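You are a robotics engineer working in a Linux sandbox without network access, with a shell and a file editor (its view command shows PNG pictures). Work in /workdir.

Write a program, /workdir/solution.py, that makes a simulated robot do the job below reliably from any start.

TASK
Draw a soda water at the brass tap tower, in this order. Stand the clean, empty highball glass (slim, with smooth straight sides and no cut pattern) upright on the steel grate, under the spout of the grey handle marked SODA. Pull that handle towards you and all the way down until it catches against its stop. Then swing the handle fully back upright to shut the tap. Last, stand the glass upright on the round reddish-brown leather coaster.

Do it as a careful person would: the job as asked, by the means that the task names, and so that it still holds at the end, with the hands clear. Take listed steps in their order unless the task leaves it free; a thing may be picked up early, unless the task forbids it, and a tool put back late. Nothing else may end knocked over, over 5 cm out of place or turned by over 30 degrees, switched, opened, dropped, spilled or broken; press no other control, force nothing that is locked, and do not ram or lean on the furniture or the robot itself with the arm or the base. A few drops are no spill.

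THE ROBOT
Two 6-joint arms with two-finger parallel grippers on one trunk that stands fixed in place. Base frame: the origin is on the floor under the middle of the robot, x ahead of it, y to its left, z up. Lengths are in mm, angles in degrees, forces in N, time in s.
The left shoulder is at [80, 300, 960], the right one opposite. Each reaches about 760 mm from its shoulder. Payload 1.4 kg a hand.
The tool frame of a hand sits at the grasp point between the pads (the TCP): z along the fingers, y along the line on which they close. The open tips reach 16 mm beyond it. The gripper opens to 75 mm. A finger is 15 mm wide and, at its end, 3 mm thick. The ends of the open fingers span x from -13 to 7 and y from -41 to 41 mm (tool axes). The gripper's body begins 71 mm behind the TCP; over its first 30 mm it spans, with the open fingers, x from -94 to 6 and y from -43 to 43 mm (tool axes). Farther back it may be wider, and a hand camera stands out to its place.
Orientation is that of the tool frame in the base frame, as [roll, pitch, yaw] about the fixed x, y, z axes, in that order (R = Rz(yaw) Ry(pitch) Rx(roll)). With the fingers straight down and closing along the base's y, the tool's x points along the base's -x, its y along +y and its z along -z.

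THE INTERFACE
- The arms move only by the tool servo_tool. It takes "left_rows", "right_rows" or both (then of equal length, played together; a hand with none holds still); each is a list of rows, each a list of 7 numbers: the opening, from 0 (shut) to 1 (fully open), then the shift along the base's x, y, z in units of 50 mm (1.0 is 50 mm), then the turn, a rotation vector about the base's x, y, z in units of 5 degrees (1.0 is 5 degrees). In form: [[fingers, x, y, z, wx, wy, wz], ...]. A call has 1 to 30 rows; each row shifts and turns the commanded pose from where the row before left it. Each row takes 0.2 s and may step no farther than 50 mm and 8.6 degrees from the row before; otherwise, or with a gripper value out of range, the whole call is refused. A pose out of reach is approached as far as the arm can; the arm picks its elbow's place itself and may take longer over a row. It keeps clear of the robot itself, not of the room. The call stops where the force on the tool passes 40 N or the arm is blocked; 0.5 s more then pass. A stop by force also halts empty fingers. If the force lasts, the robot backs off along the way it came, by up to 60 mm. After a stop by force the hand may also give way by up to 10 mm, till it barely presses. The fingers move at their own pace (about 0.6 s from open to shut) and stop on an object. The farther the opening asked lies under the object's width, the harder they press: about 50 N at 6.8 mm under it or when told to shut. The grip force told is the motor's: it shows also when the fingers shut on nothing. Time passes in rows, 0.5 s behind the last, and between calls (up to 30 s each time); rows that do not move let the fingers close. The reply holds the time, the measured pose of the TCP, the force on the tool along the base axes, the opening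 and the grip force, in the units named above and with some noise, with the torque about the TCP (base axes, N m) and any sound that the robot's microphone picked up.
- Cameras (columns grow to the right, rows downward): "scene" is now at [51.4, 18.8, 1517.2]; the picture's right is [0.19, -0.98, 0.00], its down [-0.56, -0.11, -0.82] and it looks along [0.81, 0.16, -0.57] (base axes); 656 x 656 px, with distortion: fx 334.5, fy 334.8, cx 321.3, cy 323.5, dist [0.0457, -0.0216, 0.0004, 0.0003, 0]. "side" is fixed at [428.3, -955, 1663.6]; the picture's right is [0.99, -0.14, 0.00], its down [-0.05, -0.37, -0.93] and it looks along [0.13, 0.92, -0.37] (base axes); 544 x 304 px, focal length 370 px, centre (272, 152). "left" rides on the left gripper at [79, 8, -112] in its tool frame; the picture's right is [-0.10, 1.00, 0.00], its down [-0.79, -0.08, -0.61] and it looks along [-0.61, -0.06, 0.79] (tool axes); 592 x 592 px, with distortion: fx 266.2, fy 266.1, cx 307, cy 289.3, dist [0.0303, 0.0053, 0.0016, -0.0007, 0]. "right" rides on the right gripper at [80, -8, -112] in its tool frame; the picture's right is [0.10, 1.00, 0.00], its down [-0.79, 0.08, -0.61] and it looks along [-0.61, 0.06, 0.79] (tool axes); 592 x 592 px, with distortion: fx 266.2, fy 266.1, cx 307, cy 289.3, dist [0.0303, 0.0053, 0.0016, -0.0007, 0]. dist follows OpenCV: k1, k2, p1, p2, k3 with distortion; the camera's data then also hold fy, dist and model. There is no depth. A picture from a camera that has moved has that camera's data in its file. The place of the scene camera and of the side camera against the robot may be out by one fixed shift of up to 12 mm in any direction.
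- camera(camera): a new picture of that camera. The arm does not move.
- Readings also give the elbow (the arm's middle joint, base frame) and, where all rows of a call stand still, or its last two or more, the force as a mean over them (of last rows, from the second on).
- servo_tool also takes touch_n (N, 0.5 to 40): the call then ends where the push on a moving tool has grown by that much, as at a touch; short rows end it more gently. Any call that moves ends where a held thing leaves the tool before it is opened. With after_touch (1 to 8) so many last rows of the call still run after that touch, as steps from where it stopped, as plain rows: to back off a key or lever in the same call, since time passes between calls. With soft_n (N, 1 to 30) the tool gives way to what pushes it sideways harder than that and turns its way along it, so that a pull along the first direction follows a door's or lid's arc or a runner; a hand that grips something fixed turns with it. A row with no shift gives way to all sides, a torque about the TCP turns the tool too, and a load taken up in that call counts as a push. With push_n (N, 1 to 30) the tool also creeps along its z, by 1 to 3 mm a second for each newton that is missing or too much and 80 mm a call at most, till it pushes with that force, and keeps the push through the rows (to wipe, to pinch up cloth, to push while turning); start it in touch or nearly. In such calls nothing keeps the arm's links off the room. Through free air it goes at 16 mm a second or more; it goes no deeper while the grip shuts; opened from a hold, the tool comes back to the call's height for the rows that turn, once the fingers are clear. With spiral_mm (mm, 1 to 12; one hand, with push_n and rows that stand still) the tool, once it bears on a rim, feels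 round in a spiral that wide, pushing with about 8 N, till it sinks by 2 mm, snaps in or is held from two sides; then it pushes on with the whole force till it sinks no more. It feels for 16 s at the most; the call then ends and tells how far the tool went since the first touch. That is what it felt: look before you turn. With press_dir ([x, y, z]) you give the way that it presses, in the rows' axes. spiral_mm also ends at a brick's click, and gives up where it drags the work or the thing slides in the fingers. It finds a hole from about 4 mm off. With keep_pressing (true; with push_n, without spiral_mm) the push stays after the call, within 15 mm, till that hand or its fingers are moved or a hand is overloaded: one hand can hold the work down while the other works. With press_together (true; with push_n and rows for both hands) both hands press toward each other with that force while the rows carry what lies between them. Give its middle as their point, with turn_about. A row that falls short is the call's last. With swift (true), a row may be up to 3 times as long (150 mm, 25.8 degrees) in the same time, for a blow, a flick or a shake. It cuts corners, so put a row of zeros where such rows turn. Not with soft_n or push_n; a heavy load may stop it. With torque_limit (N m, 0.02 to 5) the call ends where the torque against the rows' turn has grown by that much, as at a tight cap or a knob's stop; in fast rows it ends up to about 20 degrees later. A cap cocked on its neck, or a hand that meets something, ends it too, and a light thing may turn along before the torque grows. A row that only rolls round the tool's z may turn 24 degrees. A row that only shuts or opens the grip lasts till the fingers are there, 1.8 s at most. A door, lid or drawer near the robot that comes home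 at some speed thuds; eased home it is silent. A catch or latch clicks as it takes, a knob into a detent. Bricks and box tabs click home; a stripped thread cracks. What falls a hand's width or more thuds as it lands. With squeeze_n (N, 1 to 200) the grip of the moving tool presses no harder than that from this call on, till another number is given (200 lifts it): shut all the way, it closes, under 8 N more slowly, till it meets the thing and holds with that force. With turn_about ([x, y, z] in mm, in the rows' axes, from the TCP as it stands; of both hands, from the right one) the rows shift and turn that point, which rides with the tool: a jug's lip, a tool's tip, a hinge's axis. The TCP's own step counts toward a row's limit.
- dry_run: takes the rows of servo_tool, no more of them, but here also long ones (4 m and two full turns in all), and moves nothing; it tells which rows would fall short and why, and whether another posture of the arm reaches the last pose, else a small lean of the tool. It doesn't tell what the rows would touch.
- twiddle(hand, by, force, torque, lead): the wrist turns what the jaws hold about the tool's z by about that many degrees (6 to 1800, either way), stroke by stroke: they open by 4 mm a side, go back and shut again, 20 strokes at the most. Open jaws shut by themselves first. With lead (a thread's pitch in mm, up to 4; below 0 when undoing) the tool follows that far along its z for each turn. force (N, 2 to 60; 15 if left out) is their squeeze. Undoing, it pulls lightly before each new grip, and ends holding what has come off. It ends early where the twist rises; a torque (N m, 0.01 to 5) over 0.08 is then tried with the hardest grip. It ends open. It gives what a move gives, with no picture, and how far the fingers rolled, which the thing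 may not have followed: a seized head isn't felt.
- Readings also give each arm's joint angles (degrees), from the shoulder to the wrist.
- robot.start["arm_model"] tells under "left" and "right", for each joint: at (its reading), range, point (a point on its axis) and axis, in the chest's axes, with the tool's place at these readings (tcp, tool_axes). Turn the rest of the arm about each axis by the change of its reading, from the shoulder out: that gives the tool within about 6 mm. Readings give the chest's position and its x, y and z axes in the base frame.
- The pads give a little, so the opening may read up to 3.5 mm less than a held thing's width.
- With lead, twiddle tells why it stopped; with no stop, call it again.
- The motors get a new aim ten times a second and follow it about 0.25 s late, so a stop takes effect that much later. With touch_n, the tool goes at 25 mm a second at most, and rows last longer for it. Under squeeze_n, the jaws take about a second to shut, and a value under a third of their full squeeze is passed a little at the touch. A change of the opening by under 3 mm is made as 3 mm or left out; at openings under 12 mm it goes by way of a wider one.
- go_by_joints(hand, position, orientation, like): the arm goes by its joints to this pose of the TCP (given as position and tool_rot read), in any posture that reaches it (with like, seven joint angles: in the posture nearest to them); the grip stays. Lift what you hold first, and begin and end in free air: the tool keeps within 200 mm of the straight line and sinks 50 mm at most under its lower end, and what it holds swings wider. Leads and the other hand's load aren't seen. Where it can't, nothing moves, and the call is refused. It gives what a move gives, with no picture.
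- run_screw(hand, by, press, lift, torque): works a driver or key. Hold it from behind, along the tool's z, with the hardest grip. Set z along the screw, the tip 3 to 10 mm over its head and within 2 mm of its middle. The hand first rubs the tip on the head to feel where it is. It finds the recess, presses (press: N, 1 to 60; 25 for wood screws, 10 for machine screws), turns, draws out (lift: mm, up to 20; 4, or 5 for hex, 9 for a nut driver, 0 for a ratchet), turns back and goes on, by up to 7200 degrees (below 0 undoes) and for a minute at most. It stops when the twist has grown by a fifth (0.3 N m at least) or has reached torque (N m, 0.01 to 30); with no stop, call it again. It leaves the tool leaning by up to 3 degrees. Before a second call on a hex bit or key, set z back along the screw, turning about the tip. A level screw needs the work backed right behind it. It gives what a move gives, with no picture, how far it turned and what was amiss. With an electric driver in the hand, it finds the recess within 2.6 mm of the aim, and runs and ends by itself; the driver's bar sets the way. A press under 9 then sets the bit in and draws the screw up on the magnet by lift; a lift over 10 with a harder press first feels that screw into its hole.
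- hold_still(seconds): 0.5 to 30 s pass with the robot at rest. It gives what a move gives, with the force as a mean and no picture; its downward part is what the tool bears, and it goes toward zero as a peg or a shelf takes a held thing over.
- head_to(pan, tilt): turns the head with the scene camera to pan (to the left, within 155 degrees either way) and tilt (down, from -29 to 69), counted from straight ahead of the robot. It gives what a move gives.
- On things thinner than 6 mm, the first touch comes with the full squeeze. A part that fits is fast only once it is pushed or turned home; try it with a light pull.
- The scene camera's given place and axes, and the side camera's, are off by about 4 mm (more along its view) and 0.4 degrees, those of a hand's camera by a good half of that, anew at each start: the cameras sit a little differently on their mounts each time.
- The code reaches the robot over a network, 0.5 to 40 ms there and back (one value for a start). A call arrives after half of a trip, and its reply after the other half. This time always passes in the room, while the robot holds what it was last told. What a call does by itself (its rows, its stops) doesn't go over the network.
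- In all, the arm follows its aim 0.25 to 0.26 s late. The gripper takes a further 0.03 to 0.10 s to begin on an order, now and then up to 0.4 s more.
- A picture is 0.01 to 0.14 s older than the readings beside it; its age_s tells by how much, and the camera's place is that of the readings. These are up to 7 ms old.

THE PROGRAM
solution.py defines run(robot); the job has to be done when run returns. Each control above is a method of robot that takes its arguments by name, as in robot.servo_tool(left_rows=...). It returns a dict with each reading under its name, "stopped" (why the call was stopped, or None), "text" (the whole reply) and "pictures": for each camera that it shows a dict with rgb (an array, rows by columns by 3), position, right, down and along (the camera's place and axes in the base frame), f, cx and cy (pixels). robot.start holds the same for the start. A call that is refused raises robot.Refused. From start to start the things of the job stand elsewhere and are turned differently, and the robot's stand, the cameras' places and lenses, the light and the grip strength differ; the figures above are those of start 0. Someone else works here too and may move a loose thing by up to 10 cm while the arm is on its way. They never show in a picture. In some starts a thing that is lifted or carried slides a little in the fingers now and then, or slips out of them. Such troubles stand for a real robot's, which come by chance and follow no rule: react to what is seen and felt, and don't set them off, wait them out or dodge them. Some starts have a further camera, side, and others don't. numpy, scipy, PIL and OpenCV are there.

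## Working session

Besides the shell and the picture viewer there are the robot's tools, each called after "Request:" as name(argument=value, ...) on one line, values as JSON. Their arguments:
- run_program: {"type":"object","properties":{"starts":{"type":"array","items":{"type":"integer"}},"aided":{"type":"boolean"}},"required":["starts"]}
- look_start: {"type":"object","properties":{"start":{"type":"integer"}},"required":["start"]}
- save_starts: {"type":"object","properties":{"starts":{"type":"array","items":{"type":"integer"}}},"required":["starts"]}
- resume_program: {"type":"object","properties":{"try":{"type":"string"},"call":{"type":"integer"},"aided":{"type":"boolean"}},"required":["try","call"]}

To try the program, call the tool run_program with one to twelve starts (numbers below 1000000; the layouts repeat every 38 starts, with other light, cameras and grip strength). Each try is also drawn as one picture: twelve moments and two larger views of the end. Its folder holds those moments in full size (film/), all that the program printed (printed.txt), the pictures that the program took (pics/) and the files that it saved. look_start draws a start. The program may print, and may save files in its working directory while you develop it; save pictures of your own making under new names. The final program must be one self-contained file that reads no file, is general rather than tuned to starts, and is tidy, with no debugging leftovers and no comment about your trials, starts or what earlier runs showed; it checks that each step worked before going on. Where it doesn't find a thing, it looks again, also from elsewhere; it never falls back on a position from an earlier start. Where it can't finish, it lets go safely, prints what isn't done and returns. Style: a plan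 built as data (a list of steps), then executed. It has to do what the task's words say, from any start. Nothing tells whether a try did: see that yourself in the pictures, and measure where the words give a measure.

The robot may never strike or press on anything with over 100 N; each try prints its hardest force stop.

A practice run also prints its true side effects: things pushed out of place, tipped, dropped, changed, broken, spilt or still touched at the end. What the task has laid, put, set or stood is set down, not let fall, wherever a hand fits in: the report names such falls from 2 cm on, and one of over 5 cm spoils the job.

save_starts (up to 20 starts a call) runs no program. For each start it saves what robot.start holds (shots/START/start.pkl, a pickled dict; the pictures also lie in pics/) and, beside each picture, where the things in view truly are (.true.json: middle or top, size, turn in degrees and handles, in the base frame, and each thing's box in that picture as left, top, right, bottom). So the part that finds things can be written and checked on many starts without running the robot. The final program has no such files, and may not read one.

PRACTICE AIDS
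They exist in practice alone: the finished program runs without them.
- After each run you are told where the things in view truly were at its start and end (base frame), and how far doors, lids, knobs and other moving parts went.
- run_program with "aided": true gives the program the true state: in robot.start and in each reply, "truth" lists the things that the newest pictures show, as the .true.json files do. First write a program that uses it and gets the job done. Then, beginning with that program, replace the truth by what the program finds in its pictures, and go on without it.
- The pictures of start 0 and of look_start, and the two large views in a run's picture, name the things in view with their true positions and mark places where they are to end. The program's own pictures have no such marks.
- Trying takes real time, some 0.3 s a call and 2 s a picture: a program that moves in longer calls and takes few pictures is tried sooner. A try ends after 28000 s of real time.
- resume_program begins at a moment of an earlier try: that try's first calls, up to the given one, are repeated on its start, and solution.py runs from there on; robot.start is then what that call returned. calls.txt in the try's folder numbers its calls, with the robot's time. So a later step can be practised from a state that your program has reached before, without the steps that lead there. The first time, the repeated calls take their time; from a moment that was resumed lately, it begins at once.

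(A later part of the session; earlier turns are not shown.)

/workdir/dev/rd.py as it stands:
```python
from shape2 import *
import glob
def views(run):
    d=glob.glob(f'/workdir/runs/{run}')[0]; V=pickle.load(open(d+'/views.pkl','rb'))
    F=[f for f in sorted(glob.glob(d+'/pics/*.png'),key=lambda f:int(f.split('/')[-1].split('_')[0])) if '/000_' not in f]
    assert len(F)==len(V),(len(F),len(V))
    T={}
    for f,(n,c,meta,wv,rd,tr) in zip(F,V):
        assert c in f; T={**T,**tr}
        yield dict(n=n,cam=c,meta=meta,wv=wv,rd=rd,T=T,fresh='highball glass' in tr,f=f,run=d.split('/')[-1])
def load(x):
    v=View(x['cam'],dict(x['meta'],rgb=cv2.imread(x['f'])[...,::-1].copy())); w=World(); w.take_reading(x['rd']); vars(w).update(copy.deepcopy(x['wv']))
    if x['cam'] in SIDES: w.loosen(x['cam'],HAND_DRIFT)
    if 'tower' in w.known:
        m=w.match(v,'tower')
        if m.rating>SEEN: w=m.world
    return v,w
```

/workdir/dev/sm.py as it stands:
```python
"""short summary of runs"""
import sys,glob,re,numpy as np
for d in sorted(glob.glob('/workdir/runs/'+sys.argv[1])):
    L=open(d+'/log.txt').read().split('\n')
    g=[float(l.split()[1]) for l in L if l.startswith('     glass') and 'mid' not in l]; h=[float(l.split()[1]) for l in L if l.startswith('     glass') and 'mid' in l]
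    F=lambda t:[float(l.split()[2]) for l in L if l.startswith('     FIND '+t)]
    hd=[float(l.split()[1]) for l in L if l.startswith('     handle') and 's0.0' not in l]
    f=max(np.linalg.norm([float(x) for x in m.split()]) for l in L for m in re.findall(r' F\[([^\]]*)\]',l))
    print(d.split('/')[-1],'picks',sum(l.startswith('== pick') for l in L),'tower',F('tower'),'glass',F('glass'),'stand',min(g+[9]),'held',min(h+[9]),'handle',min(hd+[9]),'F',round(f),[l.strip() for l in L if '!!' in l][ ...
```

Request:
run_program(starts=[52,51,43,47,64,49,63,75,73,58], aided=true)

```text
start 52: the program ran to its end; ended at 194 s after 133 calls; force stops 0; side effects: none; picture: runs/012_start52/film.png
truly, at the start (base frame, mm): highball glass middle [510.0, -86.0, 1023.0], turned 107.0 degrees; soda tap stand top [560.0, 170.0, 962.0], turned -90.0 degrees; soda tap middle [630.0, 170.0, 1324.0], turned to 0.0 degrees (shut 0.0, open 40.0); coaster middle [770.0, -61.0, 952.0], turned -127.0 degrees; glass washer power switch middle [395.0, -500.0, 854.0], turned to 36.0 degrees (shut 0.0, open 36.0); napkin bundle middle [568.0, -587.0, 1040.0], turned 70.0 degrees; soda bottle middle [220.0, 620.0, 900.0], turned 90.0 degrees; rinser star middle [510.0, 630.0, 975.0], slid to -0.0 (shut 0.0, open 8.0); water glass middle [600.0, -599.0, 1003.0], turned 90.0 degrees; whisky bottle middle [540.0, -754.0, 1077.0], turned 78.0 degrees; tonic tap middle [630.0, 300.0, 1324.0], turned to 0.0 degrees (shut 0.0, open 40.0); glass washer wash key middle [404.0, -830.0, 855.0], slid to -0.0 (shut 0.0, open 3.0); pale ale tap middle [630.0, 430.0, 1324.0], turned to 0.0 degrees (shut 0.0, open 40.0)
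truly, at the end (base frame, mm): highball glass middle [769.0, -65.0, 1026.0], turned 87.0 degrees; soda tap stand top [560.0, 170.0, 962.0], turned -90.0 degrees; soda tap middle [630.0, 170.0, 1324.0], turned to 0.0 degrees (shut 0.0, open 40.0); coaster middle [770.0, -61.0, 952.0], turned -127.0 degrees; tonic tap middle [630.0, 300.0, 1324.0], turned to 0.0 degrees (shut 0.0, open 40.0); pale ale tap middle [630.0, 430.0, 1324.0], turned to 0.0 degrees (shut 0.0, open 40.0); glass washer power switch middle [395.0, -500.0, 854.0], turned to 36.0 degrees (shut 0.0, open 36.0); napkin bundle middle [568.0, -587.0, 1040.0], turned 70.0 degrees; rinser star middle [510.0, 630.0, 975.0], slid to -0.0 (shut 0.0, open 8.0); soda bottle middle [220.0, 620.0, 900.0], turned 90.0 degrees; used shot glass middle [684.0, -344.0, 980.0], turned 127.0 degrees
truly, parts that move: soda tap turns from 0 (shut) to 40 (open) degrees: 0 at the start, 0 to 40 on the way, 0 at the end; glass washer power switch turns from 0 (shut) to 36 (open) degrees: 36 at the start, 36 to 36 on the way, 36 at the end; rinser star slides from 0 (shut) to 8 (open) mm: -0 at the start, -0 to -0 on the way, -0 at the end; tonic tap turns from 0 (shut) to 40 (open) degrees: 0 at the start, 0 to 0 on the way, 0 at the end; glass washer wash key slides from 0 (shut) to 3 (open) mm: -0 at the start, -0 to -0 on the way, -0 at the end; pale ale tap turns from 0 (shut) to 40 (open) degrees: 0 at the start, 0 to 0 on the way, 0 at the end
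The soda water stands on the coaster.

start 51: the program ran to its end; ended at 183 s after 136 calls; force stops 0; side effects: none; picture: runs/012_start51/film.png
truly, at the start (base frame, mm): highball glass middle [633.0, 1.0, 1023.0], turned -7.0 degrees; soda tap stand top [560.0, 170.0, 962.0], turned -90.0 degrees; soda tap middle [630.0, 170.0, 1324.0], turned to 0.0 degrees (shut 0.0, open 40.0); coaster middle [737.0, -22.0, 952.0], turned 53.0 degrees; glass washer power switch middle [395.0, -500.0, 854.0], turned to 36.0 degrees (shut 0.0, open 36.0); napkin bundle middle [568.0, -587.0, 1040.0], turned 70.0 degrees; soda bottle middle [220.0, 620.0, 900.0], turned 90.0 degrees; water glass middle [600.0, -599.0, 1003.0], turned 90.0 degrees; rinser star middle [510.0, 630.0, 975.0], slid to -0.0 (shut 0.0, open 8.0); whisky bottle middle [540.0, -754.0, 1077.0], turned 78.0 degrees; tonic tap middle [630.0, 300.0, 1324.0], turned to 0.0 degrees (shut 0.0, open 40.0); glass washer wash key middle [404.0, -830.0, 855.0], slid to -0.0 (shut 0.0, open 3.0)
truly, at the end (base frame, mm): highball glass middle [733.0, -20.0, 1026.0], turned 12.0 degrees; soda tap stand top [560.0, 170.0, 962.0], turned -90.0 degrees; soda tap middle [630.0, 170.0, 1324.0], turned to -0.0 degrees (shut 0.0, open 40.0); coaster middle [737.0, -22.0, 952.0], turned 53.0 degrees; tonic tap middle [630.0, 300.0, 1324.0], turned to 0.0 degrees (shut 0.0, open 40.0); pale ale tap middle [630.0, 430.0, 1324.0], turned to 0.0 degrees (shut 0.0, open 40.0); glass washer power switch middle [395.0, -500.0, 854.0], turned to 36.0 degrees (shut 0.0, open 36.0); napkin bundle middle [568.0, -587.0, 1040.0], turned 70.0 degrees; rinser star middle [510.0, 630.0, 975.0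], slid to -0.0 (shut 0.0, open 8.0); soda bottle middle [220.0, 620.0, 900.0], turned 90.0 degrees; used shot glass middle [684.0, -344.0, 980.0], turned 127.0 degrees
truly, parts that move: soda tap turns from 0 (shut) to 40 (open) degrees: 0 at the start, 0 to 40 on the way, -0 at the end; glass washer power switch turns from 0 (shut) to 36 (open) degrees: 36 at the start, 36 to 36 on the way, 36 at the end; rinser star slides from 0 (shut) to 8 (open) mm: -0 at the start, -0 to -0 on the way, -0 at the end; tonic tap turns from 0 (shut) to 40 (open) degrees: 0 at the start, 0 to 0 on the way, 0 at the end; glass washer wash key slides from 0 (shut) to 3 (open) mm: -0 at the start, -0 to -0 on the way, -0 at the end; pale ale tap turns from 0 (shut) to 40 (open) degrees: 0 at the start, 0 to 0 on the way, 0 at the end
The soda water stands on the coaster.

start 43: the program ran to its end; ended at 189 s after 136 calls; force stops 0; side effects: none; picture: runs/012_start43/film.png
truly, at the start (base frame, mm): highball glass middle [674.0, 69.0, 1023.0], turned -74.0 degrees; soda tap stand top [560.0, 170.0, 962.0], turned -90.0 degrees; soda tap middle [630.0, 170.0, 1324.0], turned to 0.0 degrees (shut 0.0, open 40.0); coaster middle [684.0, -118.0, 952.0], turned 85.0 degrees; glass washer power switch middle [395.0, -500.0, 854.0], turned to 36.0 degrees (shut 0.0, open 36.0); napkin bundle middle [568.0, -587.0, 1040.0], turned 70.0 degrees; soda bottle middle [220.0, 620.0, 900.0], turned 90.0 degrees; water glass middle [600.0, -599.0, 1003.0], turned 90.0 degrees; rinser star middle [510.0, 630.0, 975.0], slid to -0.0 (shut 0.0, open 8.0); whisky bottle middle [540.0, -754.0, 1077.0], turned 78.0 degrees; tonic tap middle [630.0, 300.0,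 1324.0], turned to 0.0 degrees (shut 0.0, open 40.0); glass washer wash key middle [404.0, -830.0, 855.0], slid to -0.0 (shut 0.0, open 3.0)
truly, at the end (base frame, mm): highball glass middle [687.0, -116.0, 1026.0], turned -119.0 degrees; soda tap stand top [560.0, 170.0, 962.0], turned -90.0 degrees; soda tap middle [630.0, 170.0, 1324.0], turned to 0.1 degrees (shut 0.0, open 40.0); coaster middle [684.0, -118.0, 952.0], turned 85.0 degrees; tonic tap middle [630.0, 300.0, 1324.0], turned to 0.0 degrees (shut 0.0, open 40.0); pale ale tap middle [630.0, 430.0, 1324.0], turned to 0.0 degrees (shut 0.0, open 40.0); glass washer power switch middle [395.0, -500.0, 854.0], turned to 36.0 degrees (shut 0.0, open 36.0); napkin bundle middle [568.0, -587.0, 1040.0], turned 70.0 degrees; used shot glass middle [684.0, -344.0, 980.0], turned 127.0 degrees; rinser star middle [510.0, 630.0, 975.0], slid to -0.0 (shut 0.0, open 8.0); soda bottle middle [220.0, 620.0, 900.0], turned 90.0 degrees
truly, parts that move: soda tap turns from 0 (shut) to 40 (open) degrees: 0 at the start, 0 to 40 on the way, 0.1 at the end; glass washer power switch turns from 0 (shut) to 36 (open) degrees: 36 at the start, 36 to 36 on the way, 36 at the end; rinser star slides from 0 (shut) to 8 (open) mm: -0 at the start, -0 to -0 on the way, -0 at the end; tonic tap turns from 0 (shut) to 40 (open) degrees: 0 at the start, 0 to 0 on the way, 0 at the end; glass washer wash key slides from 0 (shut) to 3 (open) mm: -0 at the start, -0 to -0 on the way, -0 at the end; pale ale tap turns from 0 (shut) to 40 (open) degrees: 0 at the start, 0 to 0 on the way, 0 at the end
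The soda water stands on the coaster.

start 47: the program ran to its end; ended at 180 s after 123 calls; force stops 0; side effects: none; picture: runs/012_start47/film.png
truly, at the start (base frame, mm): highball glass middle [486.0, -63.0, 1023.0], turned 92.0 degrees; soda tap stand top [510.0, 120.0, 962.0], turned -90.0 degrees; soda tap middle [580.0, 120.0, 1324.0], turned to 0.0 degrees (shut 0.0, open 40.0); coaster middle [645.0, -78.0, 952.0], turned -45.0 degrees; glass washer power switch middle [345.0, -550.0, 854.0], turned to 36.0 degrees (shut 0.0, open 36.0); rinser star middle [460.0, 580.0, 975.0], slid to -0.0 (shut 0.0, open 8.0); napkin bundle middle [518.0, -637.0, 1040.0], turned 70.0 degrees; soda bottle middle [170.0, 570.0, 900.0], turned 90.0 degrees; water glass middle [550.0, -649.0, 1003.0], turned 90.0 degrees; tonic tap middle [580.0, 250.0, 1324.0], turned to 0.0 degrees (shut 0.0, open 40.0); used shot glass middle [634.0, -394.0, 980.0], turned 127.0 degrees; pale ale tap middle [580.0, 380.0, 1324.0], turned to 0.0 degrees (shut 0.0, open 40.0); used rocks glass middle [646.0, -461.0, 994.0], turned 114.0 degrees; whisky bottle middle [490.0, -804.0, 1077.0], turned 78.0 degrees
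truly, at the end (base frame, mm): highball glass middle [655.0, -71.0, 1026.0], turned 82.0 degrees; soda tap stand top [510.0, 120.0, 962.0], turned -90.0 degrees; soda tap middle [580.0, 120.0, 1324.0], turned to 0.0 degrees (shut 0.0, open 40.0); coaster middle [647.0, -77.0, 952.0], turned -46.0 degrees; tonic tap middle [580.0, 250.0, 1324.0], turned to 0.0 degrees (shut 0.0, open 40.0); pale ale tap middle [580.0, 380.0, 1324.0], turned to 0.0 degrees (shut 0.0, open 40.0); rinser star middle [460.0, 580.0, 975.0], slid to -0.0 (shut 0.0, open 8.0); used shot glass middle [634.0, -394.0, 980.0], turned 127.0 degrees; napkin bundle middle [518.0, -637.0, 1040.0], turned 70.0 degrees; used rocks glass middle [646.0, -461.0, 994.0], turned 114.0 degrees; soda bottle middle [170.0, 570.0, 900.0], turned 90.0 degrees
truly, parts that move: soda tap turns from 0 (shut) to 40 (open) degrees: 0 at the start, 0 to 40 on the way, 0 at the end; glass washer power switch turns from 0 (shut) to 36 (open) degrees: 36 at the start, 36 to 36 on the way, 36 at the end; rinser star slides from 0 (shut) to 8 (open) mm: -0 at the start, -0 to -0 on the way, -0 at the end; tonic tap turns from 0 (shut) to 40 (open) degrees: 0 at the start, 0 to 0 on the way, 0 at the end; pale ale tap turns from 0 (shut) to 40 (open) degrees: 0 at the start, 0 to 0 on the way, 0 at the end
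The soda water stands on the coaster.

start 64: the program ran to its end; ended at 178 s after 126 calls; force stops 0; side effects: none; picture: runs/012_start64/film.png
truly, at the start (base frame, mm): highball glass middle [470.0, -101.0, 1023.0], turned 171.0 degrees; soda tap stand top [560.0, 120.0, 962.0], turned -90.0 degrees; soda tap middle [630.0, 120.0, 1324.0], turned to 0.0 degrees (shut 0.0, open 40.0); coaster middle [715.0, -10.0, 952.0], turned 3.0 degrees; glass washer power switch middle [395.0, -550.0, 854.0], turned to 36.0 degrees (shut 0.0, open 36.0); soda bottle middle [220.0, 570.0, 900.0], turned 90.0 degrees; rinser star middle [510.0, 580.0, 975.0], slid to -0.0 (shut 0.0, open 8.0); napkin bundle middle [568.0, -637.0, 1040.0], turned 70.0 degrees; water glass middle [600.0, -649.0, 1003.0], turned 90.0 degrees; tonic tap middle [630.0, 250.0, 1324.0], turned to 0.0 degrees (shut 0.0, open 40.0); pale ale tap middle [630.0, 380.0, 1324.0], turned to 0.0 degrees (shut 0.0, open 40.0)
truly, at the end (base frame, mm): highball glass middle [714.0, -7.0, 1026.0], turned 178.0 degrees; soda tap stand top [560.0, 120.0, 962.0], turned -90.0 degrees; soda tap middle [630.0, 120.0, 1324.0], turned to -0.0 degrees (shut 0.0, open 40.0); coaster middle [715.0, -10.0, 952.0], turned 3.0 degrees; tonic tap middle [630.0, 250.0, 1324.0], turned to 0.0 degrees (shut 0.0, open 40.0); pale ale tap middle [630.0, 380.0, 1324.0], turned to 0.0 degrees (shut 0.0, open 40.0); rinser star middle [510.0, 580.0, 975.0], slid to -0.0 (shut 0.0, open 8.0); soda bottle middle [220.0, 570.0, 900.0], turned 90.0 degrees; glass washer power switch middle [395.0, -550.0, 854.0], turned to 36.0 degrees (shut 0.0, open 36.0); napkin bundle middle [568.0, -637.0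, 1040.0], turned 70.0 degrees
truly, parts that move: soda tap turns from 0 (shut) to 40 (open) degrees: 0 at the start, 0 to 40 on the way, -0 at the end; glass washer power switch turns from 0 (shut) to 36 (open) degrees: 36 at the start, 36 to 36 on the way, 36 at the end; rinser star slides from 0 (shut) to 8 (open) mm: -0 at the start, -0 to -0 on the way, -0 at the end; tonic tap turns from 0 (shut) to 40 (open) degrees: 0 at the start, 0 to 0 on the way, 0 at the end; pale ale tap turns from 0 (shut) to 40 (open) degrees: 0 at the start, 0 to 0 on the way, 0 at the end
The soda water stands on the coaster.

start 49: the program ran to its end; ended at 257 s after 174 calls; force stops 1, the hardest at 50 N; side effects: tap high tipped; spilled 163 ml or g; something was spilt; picture: runs/012_start49/film.png
truly, at the start (base frame, mm): highball glass middle [496.0, -52.0, 1023.0], turned 155.0 degrees; soda tap stand top [560.0, 170.0, 962.0], turned -90.0 degrees; soda tap middle [630.0, 170.0, 1324.0], turned to 0.0 degrees (shut 0.0, open 40.0); coaster middle [618.0, -24.0, 952.0], turned -112.0 degrees; glass washer power switch middle [395.0, -500.0, 854.0], turned to 36.0 degrees (shut 0.0, open 36.0); napkin bundle middle [568.0, -587.0, 1040.0], turned 70.0 degrees; soda bottle middle [220.0, 620.0, 900.0], turned 90.0 degrees; rinser star middle [510.0, 630.0, 975.0], slid to -0.0 (shut 0.0, open 8.0); water glass middle [600.0, -599.0, 1003.0], turned 90.0 degrees; whisky bottle middle [540.0, -754.0, 1077.0], turned 78.0 degrees; tonic tap middle [630.0, 300.0, 1324.0], turned to 0.0 degrees (shut 0.0, open 40.0); glass washer wash key middle [404.0, -830.0, 855.0], slid to -0.0 (shut 0.0, open 3.0)
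truly, at the end (base frame, mm): highball glass middle [608.0, -5.0, 984.0], turned -110.0 degrees; soda tap stand top [560.0, 170.0, 962.0], turned -90.0 degrees; soda tap middle [630.0, 170.0, 1324.0], turned to -0.0 degrees (shut 0.0, open 40.0); coaster middle [625.0, -20.0, 952.0], turned -112.0 degrees; tonic tap middle [630.0, 300.0, 1324.0], turned to 0.0 degrees (shut 0.0, open 40.0); pale ale tap middle [630.0, 430.0, 1324.0], turned to 0.0 degrees (shut 0.0, open 40.0); glass washer power switch middle [395.0, -500.0, 854.0], turned to 36.0 degrees (shut 0.0, open 36.0); napkin bundle middle [568.0, -587.0, 1040.0], turned 70.0 degrees; rinser star middle [510.0, 630.0, 975.0], slid to -0.0 (shut 0.0, open 8.0); soda bottle middle [220.0, 620.0, 900.0], turned 90.0 degrees; used shot glass middle [684.0, -344.0, 980.0], turned 127.0 degrees
truly, parts that move: soda tap turns from 0 (shut) to 40 (open) degrees: 0 at the start, 0 to 40 on the way, -0 at the end; glass washer power switch turns from 0 (shut) to 36 (open) degrees: 36 at the start, 36 to 36 on the way, 36 at the end; rinser star slides from 0 (shut) to 8 (open) mm: -0 at the start, -0 to -0 on the way, -0 at the end; tonic tap turns from 0 (shut) to 40 (open) degrees: 0 at the start, 0 to 0 on the way, 0 at the end; glass washer wash key slides from 0 (shut) to 3 (open) mm: -0 at the start, -0 to -0 on the way, -0 at the end; pale ale tap turns from 0 (shut) to 40 (open) degrees: 0 at the start, 0 to 0 on the way, 0 at the end
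Trying again: the left arm stopped: stopped in row 5 (left hand): the force on the tool passed its limit at 50 N (the readings are from after the stop); the commanded pose is now the measured one.
Trying again: the glass is not where it was.
Stopped: the glass is not in sight. Not done: stand the glass on the coaster.

start 63: the program ran to its end; ended at 167 s after 122 calls; force stops 0; side effects: none; picture: runs/012_start63/film.png
truly, at the start (base frame, mm): highball glass middle [532.0, 193.0, 1023.0], turned 73.0 degrees; soda tap stand top [510.0, 320.0, 962.0], turned -90.0 degrees; soda tap middle [580.0, 320.0, 1324.0], turned to 0.0 degrees (shut 0.0, open 40.0); coaster middle [597.0, -14.0, 952.0], turned 115.0 degrees; glass washer power switch middle [345.0, -350.0, 854.0], turned to 36.0 degrees (shut 0.0, open 36.0); napkin bundle middle [518.0, -437.0, 1040.0], turned 70.0 degrees; whisky bottle middle [490.0, -604.0, 1077.0], turned 78.0 degrees; glass washer wash key middle [354.0, -680.0, 855.0], slid to -0.0 (shut 0.0, open 3.0); water glass middle [550.0, -449.0, 1003.0], turned 90.0 degrees; tab marker middle [395.0, -748.0, 970.0], turned 90.0 degrees; bottle cap middle [490.0, -604.0, 1197.0], turned 78.0 degrees; whisky bottle middle [497.0, -705.0, 1076.0], turned 80.0 degrees; glass washer drain key middle [354.0, -760.0, 855.0], slid to -0.0 (shut 0.0, open 3.0); star pick middle [370.0, -822.0, 1011.0], turned -150.0 degrees; shot glass middle [385.0, -813.0, 980.0], turned 90.0 degrees; bottle cap middle [497.0, -705.0, 1184.0], turned 80.0 degrees
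truly, at the end (base frame, mm): highball glass middle [598.0, -13.0, 1026.0], turned 56.0 degrees; soda tap stand top [510.0, 320.0, 962.0], turned -90.0 degrees; soda tap middle [580.0, 320.0, 1324.0], turned to 0.0 degrees (shut 0.0, open 40.0); coaster middle [597.0, -14.0, 952.0], turned 115.0 degrees; napkin bundle middle [518.0, -437.0, 1040.0], turned 70.0 degrees; glass washer power switch middle [345.0, -350.0, 854.0], turned to 36.0 degrees (shut 0.0, open 36.0); water glass middle [550.0, -449.0, 1003.0], turned 90.0 degrees; tonic tap middle [580.0, 450.0, 1324.0], turned to 0.0 degrees (shut 0.0, open 40.0); bottle cap middle [490.0, -604.0, 1197.0], turned 78.0 degrees; whisky bottle middle [490.0, -604.0, 1077.0], turned 78.0 degrees; used rocks glass middle [646.0, -261.0, 994.0], turned 114.0 degrees; used shot glass middle [634.0, -194.0, 980.0], turned 127.0 degrees; used straw middle [682.0, -459.0, 1075.0], turned 90.0 degrees; pale ale tap middle [580.0, 580.0, 1324.0], turned to 0.0 degrees (shut 0.0, open 40.0); bottle cap middle [497.0, -705.0, 1184.0], turned 80.0 degrees
truly, parts that move: soda tap turns from 0 (shut) to 40 (open) degrees: 0 at the start, 0 to 40 on the way, 0 at the end; glass washer power switch turns from 0 (shut) to 36 (open) degrees: 36 at the start, 36 to 36 on the way, 36 at the end; glass washer wash key slides from 0 (shut) to 3 (open) mm: -0 at the start, -0 to -0 on the way, -0 at the end; glass washer drain key slides from 0 (shut) to 3 (open) mm: -0 at the start, -0 to -0 on the way, -0 at the end; tonic tap turns from 0 (shut) to 40 (open) degrees: 0 at the start, 0 to 0 on the way, 0 at the end; pale ale tap turns from 0 (shut) to 40 (open) degrees: 0 at the start, 0 to 0 on the way, 0 at the end
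The soda water stands on the coaster.

start 75: the program ran to its end; ended at 184 s after 132 calls; force stops 0; side effects: none; picture: runs/012_start75/film.png
truly, at the start (base frame, mm): highball glass middle [493.0, -74.0, 1023.0], turned -169.0 degrees; soda tap stand top [560.0, 170.0, 962.0], turned -90.0 degrees; soda tap middle [630.0, 170.0, 1324.0], turned to 0.0 degrees (shut 0.0, open 40.0); coaster middle [736.0, -44.0, 952.0], turned 161.0 degrees; glass washer power switch middle [395.0, -500.0, 854.0], turned to 36.0 degrees (shut 0.0, open 36.0); napkin bundle middle [568.0, -587.0, 1040.0], turned 70.0 degrees; soda bottle middle [220.0, 620.0, 900.0], turned 90.0 degrees; water glass middle [600.0, -599.0, 1003.0], turned 90.0 degrees; rinser star middle [510.0, 630.0, 975.0], slid to -0.0 (shut 0.0, open 8.0); whisky bottle middle [540.0, -754.0, 1077.0], turned 78.0 degrees; tonic tap middle [630.0, 300.0, 1324.0], turned to 0.0 degrees (shut 0.0, open 40.0); glass washer wash key middle [404.0, -830.0, 855.0], slid to -0.0 (shut 0.0, open 3.0)
truly, at the end (base frame, mm): highball glass middle [734.0, -44.0, 1026.0], turned -165.0 degrees; soda tap stand top [560.0, 170.0, 962.0], turned -90.0 degrees; soda tap middle [630.0, 170.0, 1324.0], turned to 0.0 degrees (shut 0.0, open 40.0); coaster middle [736.0, -44.0, 952.0], turned 161.0 degrees; tonic tap middle [630.0, 300.0, 1324.0], turned to 0.0 degrees (shut 0.0, open 40.0); pale ale tap middle [630.0, 430.0, 1324.0], turned to 0.0 degrees (shut 0.0, open 40.0); glass washer power switch middle [395.0, -500.0, 854.0], turned to 36.0 degrees (shut 0.0, open 36.0); napkin bundle middle [568.0, -587.0, 1040.0], turned 70.0 degrees; used shot glass middle [684.0, -344.0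, 980.0], turned 127.0 degrees; soda bottle middle [220.0, 620.0, 900.0], turned 90.0 degrees
truly, parts that move: soda tap turns from 0 (shut) to 40 (open) degrees: 0 at the start, 0 to 40 on the way, 0 at the end; glass washer power switch turns from 0 (shut) to 36 (open) degrees: 36 at the start, 36 to 36 on the way, 36 at the end; rinser star slides from 0 (shut) to 8 (open) mm: -0 at the start, -0 to -0 on the way, -0 at the end; tonic tap turns from 0 (shut) to 40 (open) degrees: 0 at the start, 0 to 0 on the way, 0 at the end; glass washer wash key slides from 0 (shut) to 3 (open) mm: -0 at the start, -0 to -0 on the way, -0 at the end; pale ale tap turns from 0 (shut) to 40 (open) degrees: 0 at the start, 0 to 0 on the way, 0 at the end
The soda water stands on the coaster.

start 73: the program ran to its end; ended at 172 s after 127 calls; force stops 0; side effects: none; picture: runs/012_start73/film.png
truly, at the start (base frame, mm): highball glass middle [643.0, 142.0, 1023.0], turned 158.0 degrees; soda tap stand top [560.0, 270.0, 962.0], turned -90.0 degrees; soda tap middle [630.0, 270.0, 1324.0], turned to 0.0 degrees (shut 0.0, open 40.0); coaster middle [540.0, -86.0, 952.0], turned 161.0 degrees; glass washer power switch middle [395.0, -400.0, 854.0], turned to 36.0 degrees (shut 0.0, open 36.0); napkin bundle middle [568.0, -487.0, 1040.0], turned 70.0 degrees; whisky bottle middle [540.0, -654.0, 1077.0], turned 78.0 degrees; glass washer wash key middle [404.0, -730.0, 855.0], slid to -0.0 (shut 0.0, open 3.0); water glass middle [600.0, -499.0, 1003.0], turned 90.0 degrees; bottle cap middle [540.0, -654.0, 1197.0], turned 78.0 degrees; tab marker middle [445.0, -798.0, 970.0], turned 90.0 degrees; glass washer drain key middle [404.0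, -810.0, 855.0], slid to -0.0 (shut 0.0, open 3.0); whisky bottle middle [547.0, -755.0, 1076.0], turned 80.0 degrees; tonic tap middle [630.0, 400.0, 1324.0], turned to 0.0 degrees (shut 0.0, open 40.0)
truly, at the end (base frame, mm): highball glass middle [548.0, -95.0, 1026.0], turned 139.0 degrees; soda tap stand top [560.0, 270.0, 962.0], turned -90.0 degrees; soda tap middle [630.0, 270.0, 1324.0], turned to 0.0 degrees (shut 0.0, open 40.0); coaster middle [540.0, -86.0, 952.0], turned 161.0 degrees; napkin bundle middle [568.0, -487.0, 1040.0], turned 70.0 degrees; glass washer power switch middle [395.0, -400.0, 854.0], turned to 36.0 degrees (shut 0.0, open 36.0); tonic tap middle [630.0, 400.0, 1324.0], turned to 0.0 degrees (shut 0.0, open 40.0); water glass middle [600.0, -499.0, 1003.0], turned 90.0 degrees; bottle cap middle [540.0, -654.0, 1197.0], turned 78.0 degrees; pale ale tap middle [630.0, 530.0, 1324.0], turned to 0.0 degrees (shut 0.0, open 40.0); used shot glass middle [684.0, -244.0, 980.0], turned 127.0 degrees; used rocks glass middle [696.0, -311.0, 994.0], turned 114.0 degrees; whisky bottle middle [540.0, -654.0, 1077.0], turned 78.0 degrees
truly, parts that move: soda tap turns from 0 (shut) to 40 (open) degrees: 0 at the start, 0 to 40 on the way, 0 at the end; glass washer power switch turns from 0 (shut) to 36 (open) degrees: 36 at the start, 36 to 36 on the way, 36 at the end; glass washer wash key slides from 0 (shut) to 3 (open) mm: -0 at the start, -0 to -0 on the way, -0 at the end; glass washer drain key slides from 0 (shut) to 3 (open) mm: -0 at the start, -0 to -0 on the way, -0 at the end; tonic tap turns from 0 (shut) to 40 (open) degrees: 0 at the start, 0 to 0 on the way, 0 at the end; pale ale tap turns from 0 (shut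) to 40 (open) degrees: 0 at the start, 0 to 0 on the way, 0 at the end
The soda water stands on the coaster.

start 58: the program ran to its end; ended at 189 s after 137 calls; force stops 0; side effects: none; picture: runs/012_start58/film.png
truly, at the start (base frame, mm): highball glass middle [436.0, -115.0, 1023.0], turned -116.0 degrees; soda tap stand top [510.0, 120.0, 962.0], turned -90.0 degrees; soda tap middle [580.0, 120.0, 1324.0], turned to 0.0 degrees (shut 0.0, open 40.0); coaster middle [712.0, -148.0, 952.0], turned 162.0 degrees; glass washer power switch middle [345.0, -550.0, 854.0], turned to 36.0 degrees (shut 0.0, open 36.0); rinser star middle [460.0, 580.0, 975.0], slid to -0.0 (shut 0.0, open 8.0); napkin bundle middle [518.0, -637.0, 1040.0], turned 70.0 degrees; soda bottle middle [170.0, 570.0, 900.0], turned 90.0 degrees; water glass middle [550.0, -649.0, 1003.0], turned 90.0 degrees; tonic tap middle [580.0, 250.0, 1324.0], turned to 0.0 degrees (shut 0.0, open 40.0); pale ale tap middle [580.0, 380.0, 1324.0], turned to 0.0 degrees (shut 0.0, open 40.0); used shot glass middle [634.0, -394.0, 980.0], turned 127.0 degrees; used rocks glass middle [646.0, -461.0, 994.0], turned 114.0 degrees; whisky bottle middle [490.0, -804.0, 1077.0], turned 78.0 degrees
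truly, at the end (base frame, mm): highball glass middle [708.0, -146.0, 1026.0], turned -122.0 degrees; soda tap stand top [510.0, 120.0, 962.0], turned -90.0 degrees; soda tap middle [580.0, 120.0, 1324.0], turned to -0.0 degrees (shut 0.0, open 40.0); coaster middle [712.0, -148.0, 952.0], turned 162.0 degrees; tonic tap middle [580.0, 250.0, 1324.0], turned to 0.0 degrees (shut 0.0, open 40.0); pale ale tap middle [580.0, 380.0, 1324.0], turned to 0.0 degrees (shut 0.0, open 40.0); rinser star middle [460.0, 580.0, 975.0], slid to -0.0 (shut 0.0, open 8.0); used shot glass middle [634.0, -394.0, 980.0], turned 127.0 degrees; glass washer power switch middle [345.0, -550.0, 854.0], turned to 36.0 degrees (shut 0.0, open 36.0); napkin bundle middle [518.0, -637.0, 1040.0], turned 70.0 degrees; used rocks glass middle [646.0, -461.0, 994.0], turned 114.0 degrees; soda bottle middle [170.0, 570.0, 900.0], turned 90.0 degrees
truly, parts that move: soda tap turns from 0 (shut) to 40 (open) degrees: 0 at the start, 0 to 40 on the way, -0 at the end; glass washer power switch turns from 0 (shut) to 36 (open) degrees: 36 at the start, 36 to 36 on the way, 36 at the end; rinser star slides from 0 (shut) to 8 (open) mm: -0 at the start, -0 to -0 on the way, -0 at the end; tonic tap turns from 0 (shut) to 40 (open) degrees: 0 at the start, 0 to 0 on the way, 0 at the end; pale ale tap turns from 0 (shut) to 40 (open) degrees: 0 at the start, 0 to 0 on the way, 0 at the end
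The soda water stands on the coaster.
```

```bash
cd /workdir && python3 dev/sm.py '012*' | cut -c1-200; for s in 49; do awk '/== carry coaster/{f=1} f' runs/012_start$s/log.txt | grep -v -E "  try |  tower |PIC scene$" | cut -c1-150 | head -75; done
```

```text
012_start43 picks 2 tower [0.27] glass [0.26, 0.28, 0.22, 0.27, 0.29] stand 0.22 held 0.23 handle 0.38 F 21 []
012_start47 picks 2 tower [0.3] glass [0.26, 0.31, 0.3, 0.3, 0.31] stand 0.24 held 0.23 handle 0.34 F 19 []
012_start49 picks 2 tower [0.29] glass [0.28, 0.32, 0.24, 0.3, 0.07, 0.14, 0.11, 0.13] stand 0.14 held 0.13 handle 0.37 F 19 ['!! stopped in row 5 (left hand): the force on the tool passed its limit a
012_start51 picks 2 tower [0.27] glass [0.36, 0.27, 0.22, 0.3, 0.27] stand 0.22 held 0.21 handle 0.39 F 21 []
012_start52 picks 2 tower [0.3] glass [0.36, 0.31, 0.25, 0.31, 0.28] stand 0.24 held 0.28 handle 0.46 F 21 []
012_start58 picks 2 tower [0.29] glass [0.23, 0.35, 0.31, 0.34, 0.32] stand 0.2 held 0.22 handle 0.38 F 22 []
012_start63 picks 2 tower [0.26] glass [0.27, 0.33, 0.28, 0.37, 0.32] stand 0.23 held 0.29 handle 0.23 F 16 []
012_start64 picks 2 tower [0.3] glass [0.29, 0.34, 0.31, 0.35, 0.3] stand 0.27 held 0.27 handle 0.47 F 20 []
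012_start73 picks 2 tower [0.28] glass [0.36, 0.27, 0.25, 0.28, 0.28] stand 0.23 held 0.26 handle 0.4 F 26 []
012_start75 picks 2 tower [0.28] glass [0.26, 0.31, 0.27, 0.33, 0.29] stand 0.27 held 0.26 handle 0.43 F 22 []
== carry coaster [616.7 -19.  954.1] -30 1.7
#92 PIC left |G [570.0, 171.0] z962.0 t0
     glass 0.16 s0.6 mid [567.3 177.3] z 1000.2 t 2.2 grip [ 14.3  -0.4   8.3  -0.4 100.4]
     FIND coaster 0.33 [618.9 -21.3 950.2]
#94 134.8 l n3 at [ 575.  172. 1104.] err [ 6.  -1.8 25.6] 4.2 q3 101 F[-0.  1. -0.] w63.7 glass [ 574.1  172.5 1002.9]
#95 136.1 l n3 at [ 576.  171. 1101.] err [ 6.9 -2.  23.7] 4.3 q3 101 F[-6.  2.  2.] w63.7 glass [ 575.   171.4 1000.5]
#96 137.2 l n3 at [ 576.  172. 1100.] err [ 7.3 -1.  22.9] 4.1 q3 101 F[-4.  1.  5.] w63.7 glass [575.  172.9 999.7]
#97 139.6 l n9 at [ 567.   97. 1099.] err [13.9  2.5 21.7] 4.8 q3 98 F[-3.  4.  5.] w63.7 glass [566.9  97.3 998.1]
#98 PIC left |G [563.0, 99.0] z962.0 t0
     glass 0.21 s0.5 mid [552.8 101.7] z 1001.8 t 0.2 grip [12.9  0.4 15.4 -0.2 96.9]
     FIND coaster 0.34 [618.6 -20.3 950.2]
#100 143.3 l n3 at [ 567.   90. 1098.] err [ 7.4 -2.4 24.2] 4.3 q3 102 F[ 3.  2. 10.] w63.7 glass [ 559.5   92.2 1000. ]
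#101 144.4 l n3 at [ 568.   87. 1096.] err [ 7.8 -4.4 21.5] 3.7 q3 102 F[-4.  3.  9.] w63.7 glass [559.7  91.2 998.5]
#102 145.6 l n3 at [ 570.   85. 1096.] err [10.1 -6.6 20.3] 4.0 q3 102 F[-4.  3. 13.] w63.7 glass [562.2  88.  997.8]
#103 147.9 l n9 at [ 609.    7. 1080.] err [13.4 -5.9 12.7] 2.8 q3 81 F[ 0.  3. 12.] w63.7 glass [599.8  16.7 982.7]
#104 PIC left |G [591.0, 31.0] z944.0 t22
     glass 0.14 s0.5 mid [600.2  13.6] z 985.1 t 5.9 grip [16.7  0.3 13.1 -0.4 94.1]
     FIND coaster 0.25 [618.8 -19.1 950.2]
#106 151.0 l n2 at [ 606.   12. 1078.] err [ 9.9 -0.5 13. ] 3.8 q3 86 F[ 5. -0. 15.] w63.7 glass [598.5  17.3 980.8]
#107 152.1 l n3 at [ 608.   11. 1076.] err [12.3 -2.1  9.7] 2.3 q3 83 F[ 4.  1. 15.] w63.7 glass [598.3  17.2 978.3]
#108 153.2 l n2 at [ 607.   10. 1075.] err [10.6 -2.2  8.8] 2.6 q3 84 F[ 3.  4. 16.] w63.7 glass [597.1  16.3 977.5]
   !! stopped in row 5 (left hand): the force on the tool passed its limit at 50 N (the readings are from after the stop); the commanded pose is now t
>>> Trying again: the left arm stopped: stopped in row 5 (left hand): the force on the tool passed its limit at 50 N (the readings are from after the 
== recover
#110 156.1 r relax at [ 303.8 -296.  1185.6] F[ 1. -1.  3.] w74.9 glass [604.7 -17.  955.1]
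#111 157.2 r open at [ 303.8 -296.  1185.6] F[ 1. -2.  2.] w74.9 glass [604.7 -17.  955.1]
#112 158.0 r n1 at [ 305. -297. 1186.] err [-0.6  0.1 -2.8] 0.5 q3 99 F[-1. -1. -2.] w74.9 glass [604.4 -17.4 955.5]
== carry coaster [618.8 -19.1 954.2] -18 0.12
#113 PIC left |G [580.0, 11.0] z940.0 t55
     glass 0.13 s0.5 mid [611. -23.] z 959.7 t 3.7 grip [19.3  0.4 13.   0.  91.3]
     FIND coaster 0.11 [618.8 -19.  950.2]
#115 161.2 l n2 at [ 617.  -24. 1056.] err [ -0.3   2.  -10.9] 1.4 q3 74 F[10. -8.  3.] w63.4 glass [601.2 -15.5 959.8]
#116 162.2 l n2 at [ 616.  -24. 1056.] err [ -1.8   1.1 -11.1] 1.7 q3 74 F[-2.  1. -4.] w63.4 glass [599.5 -15.2 959.3]
#117 163.2 l n2 at [ 616.  -24. 1057.] err [ -1.2   1.8 -10.4] 1.7 q3 73 F[-4.  2. -5.] w63.4 glass [599.9 -14.7 960.2]
#118 165.1 l n7 at [ 628.  -17. 1067.] err [-4.3  7.4 -0.8] 1.7 q3 67 F[-10.   8.  -6.] w63.4 glass [611.1 -12.7 970.1]
#119 PIC left |G [583.0, 11.0] z941.0 t46
     glass 0.14 s0.5 mid [608.1 -10.9] z 964.6 t 7.4 grip [  7.    0.6  17.1   0.  105.1]
     FIND coaster 0.17 [619.2 -18.1 950.2]
#121 168.2 l n2 at [ 633.  -23. 1064.] err [-0.7  0.6  6. ] 0.6 q3 66 F[-5.  3. -0.] w63.4 glass [617.9 -17.7 967.6]
#122 168.9 l n1 at [ 635.  -24. 1065.] err [ 1.1 -0.4  6.4] 0.9 q3 67 F[-6.  3. -1.] w63.0 glass [621.3 -20.3 968.1]
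#123 169.7 l n1 at [ 634.  -26. 1065.] err [ 1.1 -1.5  5.9] 1.1 q3 67 F[-4.  3. -1.] w63.0 glass [621.3 -21.6 967.5]
#124 PIC left |G [589.0, 3.0] z941.0 t47
     glass 0.17 s0.6 mid [624.8 -22.5] z 959.7 t 1.2 grip [ 13.    0.2  10.5  -0.1 105.3]
     FIND coaster 0.19 [619.2 -18.2 950.2]
#126 172.6 l n1 at [ 635.  -25. 1065.] err [ 1.3 -0.5  6.3] 1.2 q3 67 F[-1.  2.  2.] w63.0 glass [621.6 -20.6 967.5]
#127 173.4 l n1 at [ 636.  -25. 1064.] err [ 2.6 -1.1  5.1] 0.9 q3 66 F[-7.  4. -2.] w63.0 glass [622.8 -21.  967.3]
#128 174.1 l n1 at [ 635.  -26. 1064.] err [ 1.9 -1.9  5.8] 0.9 q3 66 F[ 4. -2.  1.] w63.0 glass [622.1 -21.5 966.9]
#129 175.5 l n4 at [ 636.  -25. 1065.] err [ 2.3 -0.8 12.4] 2.3 q3 68 F[ 5. -4.  4.] w63.0 glass [625.3 -21.9 967.2]
== set_down left
#130 178.0 l relax at [ 639.2  -22.9 1060.8] F[ 2. -2.  6.] w63.0 glass [624.9 -23.1 963.7]
#131 180.6 l relax at [ 642.8  -19.7 1059.1] F[-8.  5.  3.] w63.0 glass [625.8 -22.9 962.5]
#132 181.7 l open at [ 631.6  -16.6 1006.2] F[1. 0. 1.] w74.9
#133 183.7 l n7 at [571.   4. 995.] err [  1.5  -0.6 -10.9] 1.4 q3 90 F[ 4. -3.  1.] w74.9
#134 PIC left |G [608.0, -5.0] z938.0 t89 |C [625.0, -20.0]
     glass 0.14 s0.8 [629.4 -36.2 953.9]
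>>> Trying again: the glass is not where it was.
== recover
#135 185.5 l relax at [573.2   4.5 982.3] F[-4.  2.  9.] w74.9
#136 186.6 l open at [573.2   4.5 982.3] F[-4.  3.  8.] w74.9
#137 189.8 l n13 at [455.  44. 972.] err [  3.2  -7.5 -30.7] 2.4 q3 120 F[ 6. -4.  1.] w74.9
#138 194.9 l n23 at [ 285.  310. 1146.] err [-14.8  11.3 -21. ] 5.3 q3 101 F[ 0. -1. -2.] w74.9
#139 196.3 r relax at [ 304.8 -296.8 1185.2] F[2. 0. 3.] w74.9
#140 197.4 r open at [ 304.8 -296.8 1185.2] F[1. 1. 0.] w74.9
#141 198.2 r n1 at [ 306. -298. 1186.] err [-0.  -0.5 -2.9] 0.7 q3 99 F[ 1.  1. -0.] w74.9
#143 PIC left
#144 PIC right
     FIND glass 0.07 [ 713.7 -322.1  950. ]
     FIND coaster 0.07 [618.7 -19.  950.2]
#146 207.5 l n8 at [ 269.  167. 1170.] err [ 4.1  0.6 -2.6] 1.1 q3 99 F[-1.  1. -4.] w74.9
#147 209.7 r n8 at [ 261. -158. 1192.] err [-2.7  1.1  3.7] 1.0 q3 98 F[ 2. -2. -1.] w74.9
#149 PIC left
#150 PIC right
     FIND glass 0.14 [ 709.7 -322.2  950. ]
     FIND coaster 0.15 [619.1 -19.  950.2]
#151 218.0 l n8 at [ 301.  299. 1177.] err [-2.8 -1.   3.9] 1.1 q3 98 F[-0. -1.  0.] w74.9
```

```bash
cd /workdir && grep -v -E "  try |  tower " runs/012_start49/log.txt | grep -B8 "== carry coaster" | head -9| cut -c1-150; sed -n '88,93p' runs/012_start49/calls.txt | cut -c1-250; for s in 47 73; do echo; awk '/== carry coaster/{f=1} f' runs/012_start$s/log.txt | grep -v -E "  try |  tower |PIC scene$" | cut -c1-150 | grep -E "PIC .*\||glass 0|relax|open|FIND"; done; cd dev; python3 - <<'E'
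from rd import *
o=[cv2.resize(cv2.imread(x['f'])[::-1,::-1],(480,480)) for x in views('012_start49') if x['n'] in(87,88,89,92,98,104)]
cv2.imwrite('m.png',np.hstack(o))
E
```

```text
#86 PIC left
     glass 0.29 s1.0 [559.9 176.  962.9]
#87 127.5 l n7 at [ 567.  175. 1065.] err [-0.2 -0.1  1.6] 0.7 q3 107 F[-3.  1.  0.] w74.6
#88 PIC left
     glass 0.23 s0.6 [560.6 177.2 962.9]
#89 128.7 l n1 at [ 569.  175. 1063.] err [0.8 0.8 0.4] 0.1 q3 107 F[-5.  1. -2.] w74.6
#90 130.3 l close at [ 568.5  175.1 1063.2] F[-3.  1. -0.] w63.4
#91 131.6 l n4 at [ 575.  176. 1106.] err [ 5.4  0.6 27.1] 5.0 q3 103 F[-1.  1. -4.] w64.3 glass [ 575.4  176.5 1005.7]
== carry coaster [616.7 -19.  954.1] -30 1.7
88 127.5 s camera
89 128.7 s servo_tool
90 130.3 s servo_tool
91 131.6 s servo_tool
92 131.7 s camera
93 132.1 s camera

#91 PIC right |G [516.0, 120.0] z970.0 t1
     glass 0.23 s0.7 mid [515.8 117.5] z 972.8 t 2.6 grip [15.4  0.1  6.6  0.2 98.3]
     FIND coaster 0.11 [650.1 -77.2 950.1]
#97 PIC right |G [574.0, 46.0] z979.0 t3
     glass 0.28 s0.8 mid [573.5  43.5] z 982.5 t 0.5 grip [14.4  0.   6.5  0.2 97.5]
     FIND coaster 0.11 [650.1 -77.2 950.1]
#101 PIC right |G [620.0, -37.0] z975.0 t4
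     glass 0.31 s0.8 mid [621.2 -39.8] z 977.5 t 1.2 grip [14.6  0.1  6.3  0.2 98.9]
#102 PIC scene |G [620.0, -37.0] z974.0 t4
     FIND coaster 0.11 [650.1 -77.2 950.1]
#105 PIC right |G [651.0, -75.0] z969.0 t3
     glass 0.32 s0.8 mid [651.6 -77.3] z 972.4 t 0.4 grip [14.   0.2  6.3  0.2 97.6]
     FIND coaster 0.33 [649.6 -77.4 950.1]
#108 PIC right |G [650.0, -77.0] z956.0 t3
     glass 0.32 s0.8 mid [652. -77.] z 961.6 t 1.3 grip [13.2  0.5  5.1  0.  96.5]
     FIND coaster 0.32 [649.4 -77.5 950.1]
#114 165.4 r relax at [ 654.1  -75.5 1053.3] F[-4. -2. -3.] w63.1 glass [650.  -77.2 956.7]
#115 167.9 r relax at [ 654.1  -75.6 1052.8] F[-3. -1.  0.] w63.1 glass [649.9 -77.2 956.3]
#116 169.3 r open at [ 654.1  -75.6 1052.8] F[-4. -1. -0.] w75.0
#118 PIC right |G [655.0, -71.0] z954.0 t0 |C [647.0, -77.0]
     glass 0.37 s1.0 [654.  -73.9 953.9]
     FIND glass 0.31 [655.7 -71.8 954. ]
     FIND coaster 0.48 [650.9 -76.7 950.1]

#91 PIC left |G [566.0, 269.0] z970.0 t1
     glass 0.26 s0.7 mid [556.3 268.7] z 973.7 t 2.7 grip [15.3  0.4  7.6 -0.5 99.8]
     FIND coaster 0.45 [538.4 -86.9 950.1]
#97 PIC left |G [563.0, 176.0] z971.0 t2
     glass 0.27 s0.7 mid [554.6 176. ] z 974.1 t 0.1 grip [ 15.6   0.4   7.6  -0.5 100.8]
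     FIND coaster 0.45 [538.3 -86.7 950.1]
#101 PIC left |G [558.0, 81.0] z962.0 t4
     glass 0.27 s0.7 mid [550.4  83.4] z 966.7 t 2.3 grip [ 18.   -0.1   9.5  -0.6 101.8]
     FIND coaster 0.45 [538.1 -87.  950.1]
#106 PIC left |G [553.0, -17.0] z969.0 t2
     glass 0.26 s0.7 mid [546.4 -13.2] z 971.4 t 1.0 grip [ 18.7  -0.1   9.4  -0.7 102.1]
     FIND coaster 0.44 [538.2 -86.9 950.1]
#110 PIC left |G [543.0, -90.0] z966.0 t1
     glass 0.32 s0.7 mid [536.4 -84.8] z 969.5 t 1.4 grip [ 17.5  -0.1   9.7  -0.7 102.5]
     FIND coaster 0.35 [538.4 -86.8 950.1]
#115 PIC left |G [545.0, -92.0] z956.0 t1
     glass 0.32 s0.7 mid [538.4 -86.4] z 960.0 t 0.3 grip [ 17.5  -0.2   9.5  -0.6 102.4]
     FIND coaster 0.36 [538.4 -86.7 950.1]
#119 159.1 l relax at [ 547.1  -92.8 1058.3] F[ 8. -6.  3.] w61.6 glass [540.8 -87.1 955.8]
#120 161.2 l open at [ 546.9  -93.7 1058. ] F[ 0. -1.  0.] w74.5
#122 PIC left |G [548.0, -95.0] z954.0 t0
     glass 0.27 s1.0 [543.2 -88.8 954. ]
     FIND glass 0.28 [545.8 -94.2 954.1]
     FIND coaster 0.54 [538.1 -87.3 950.1]
```

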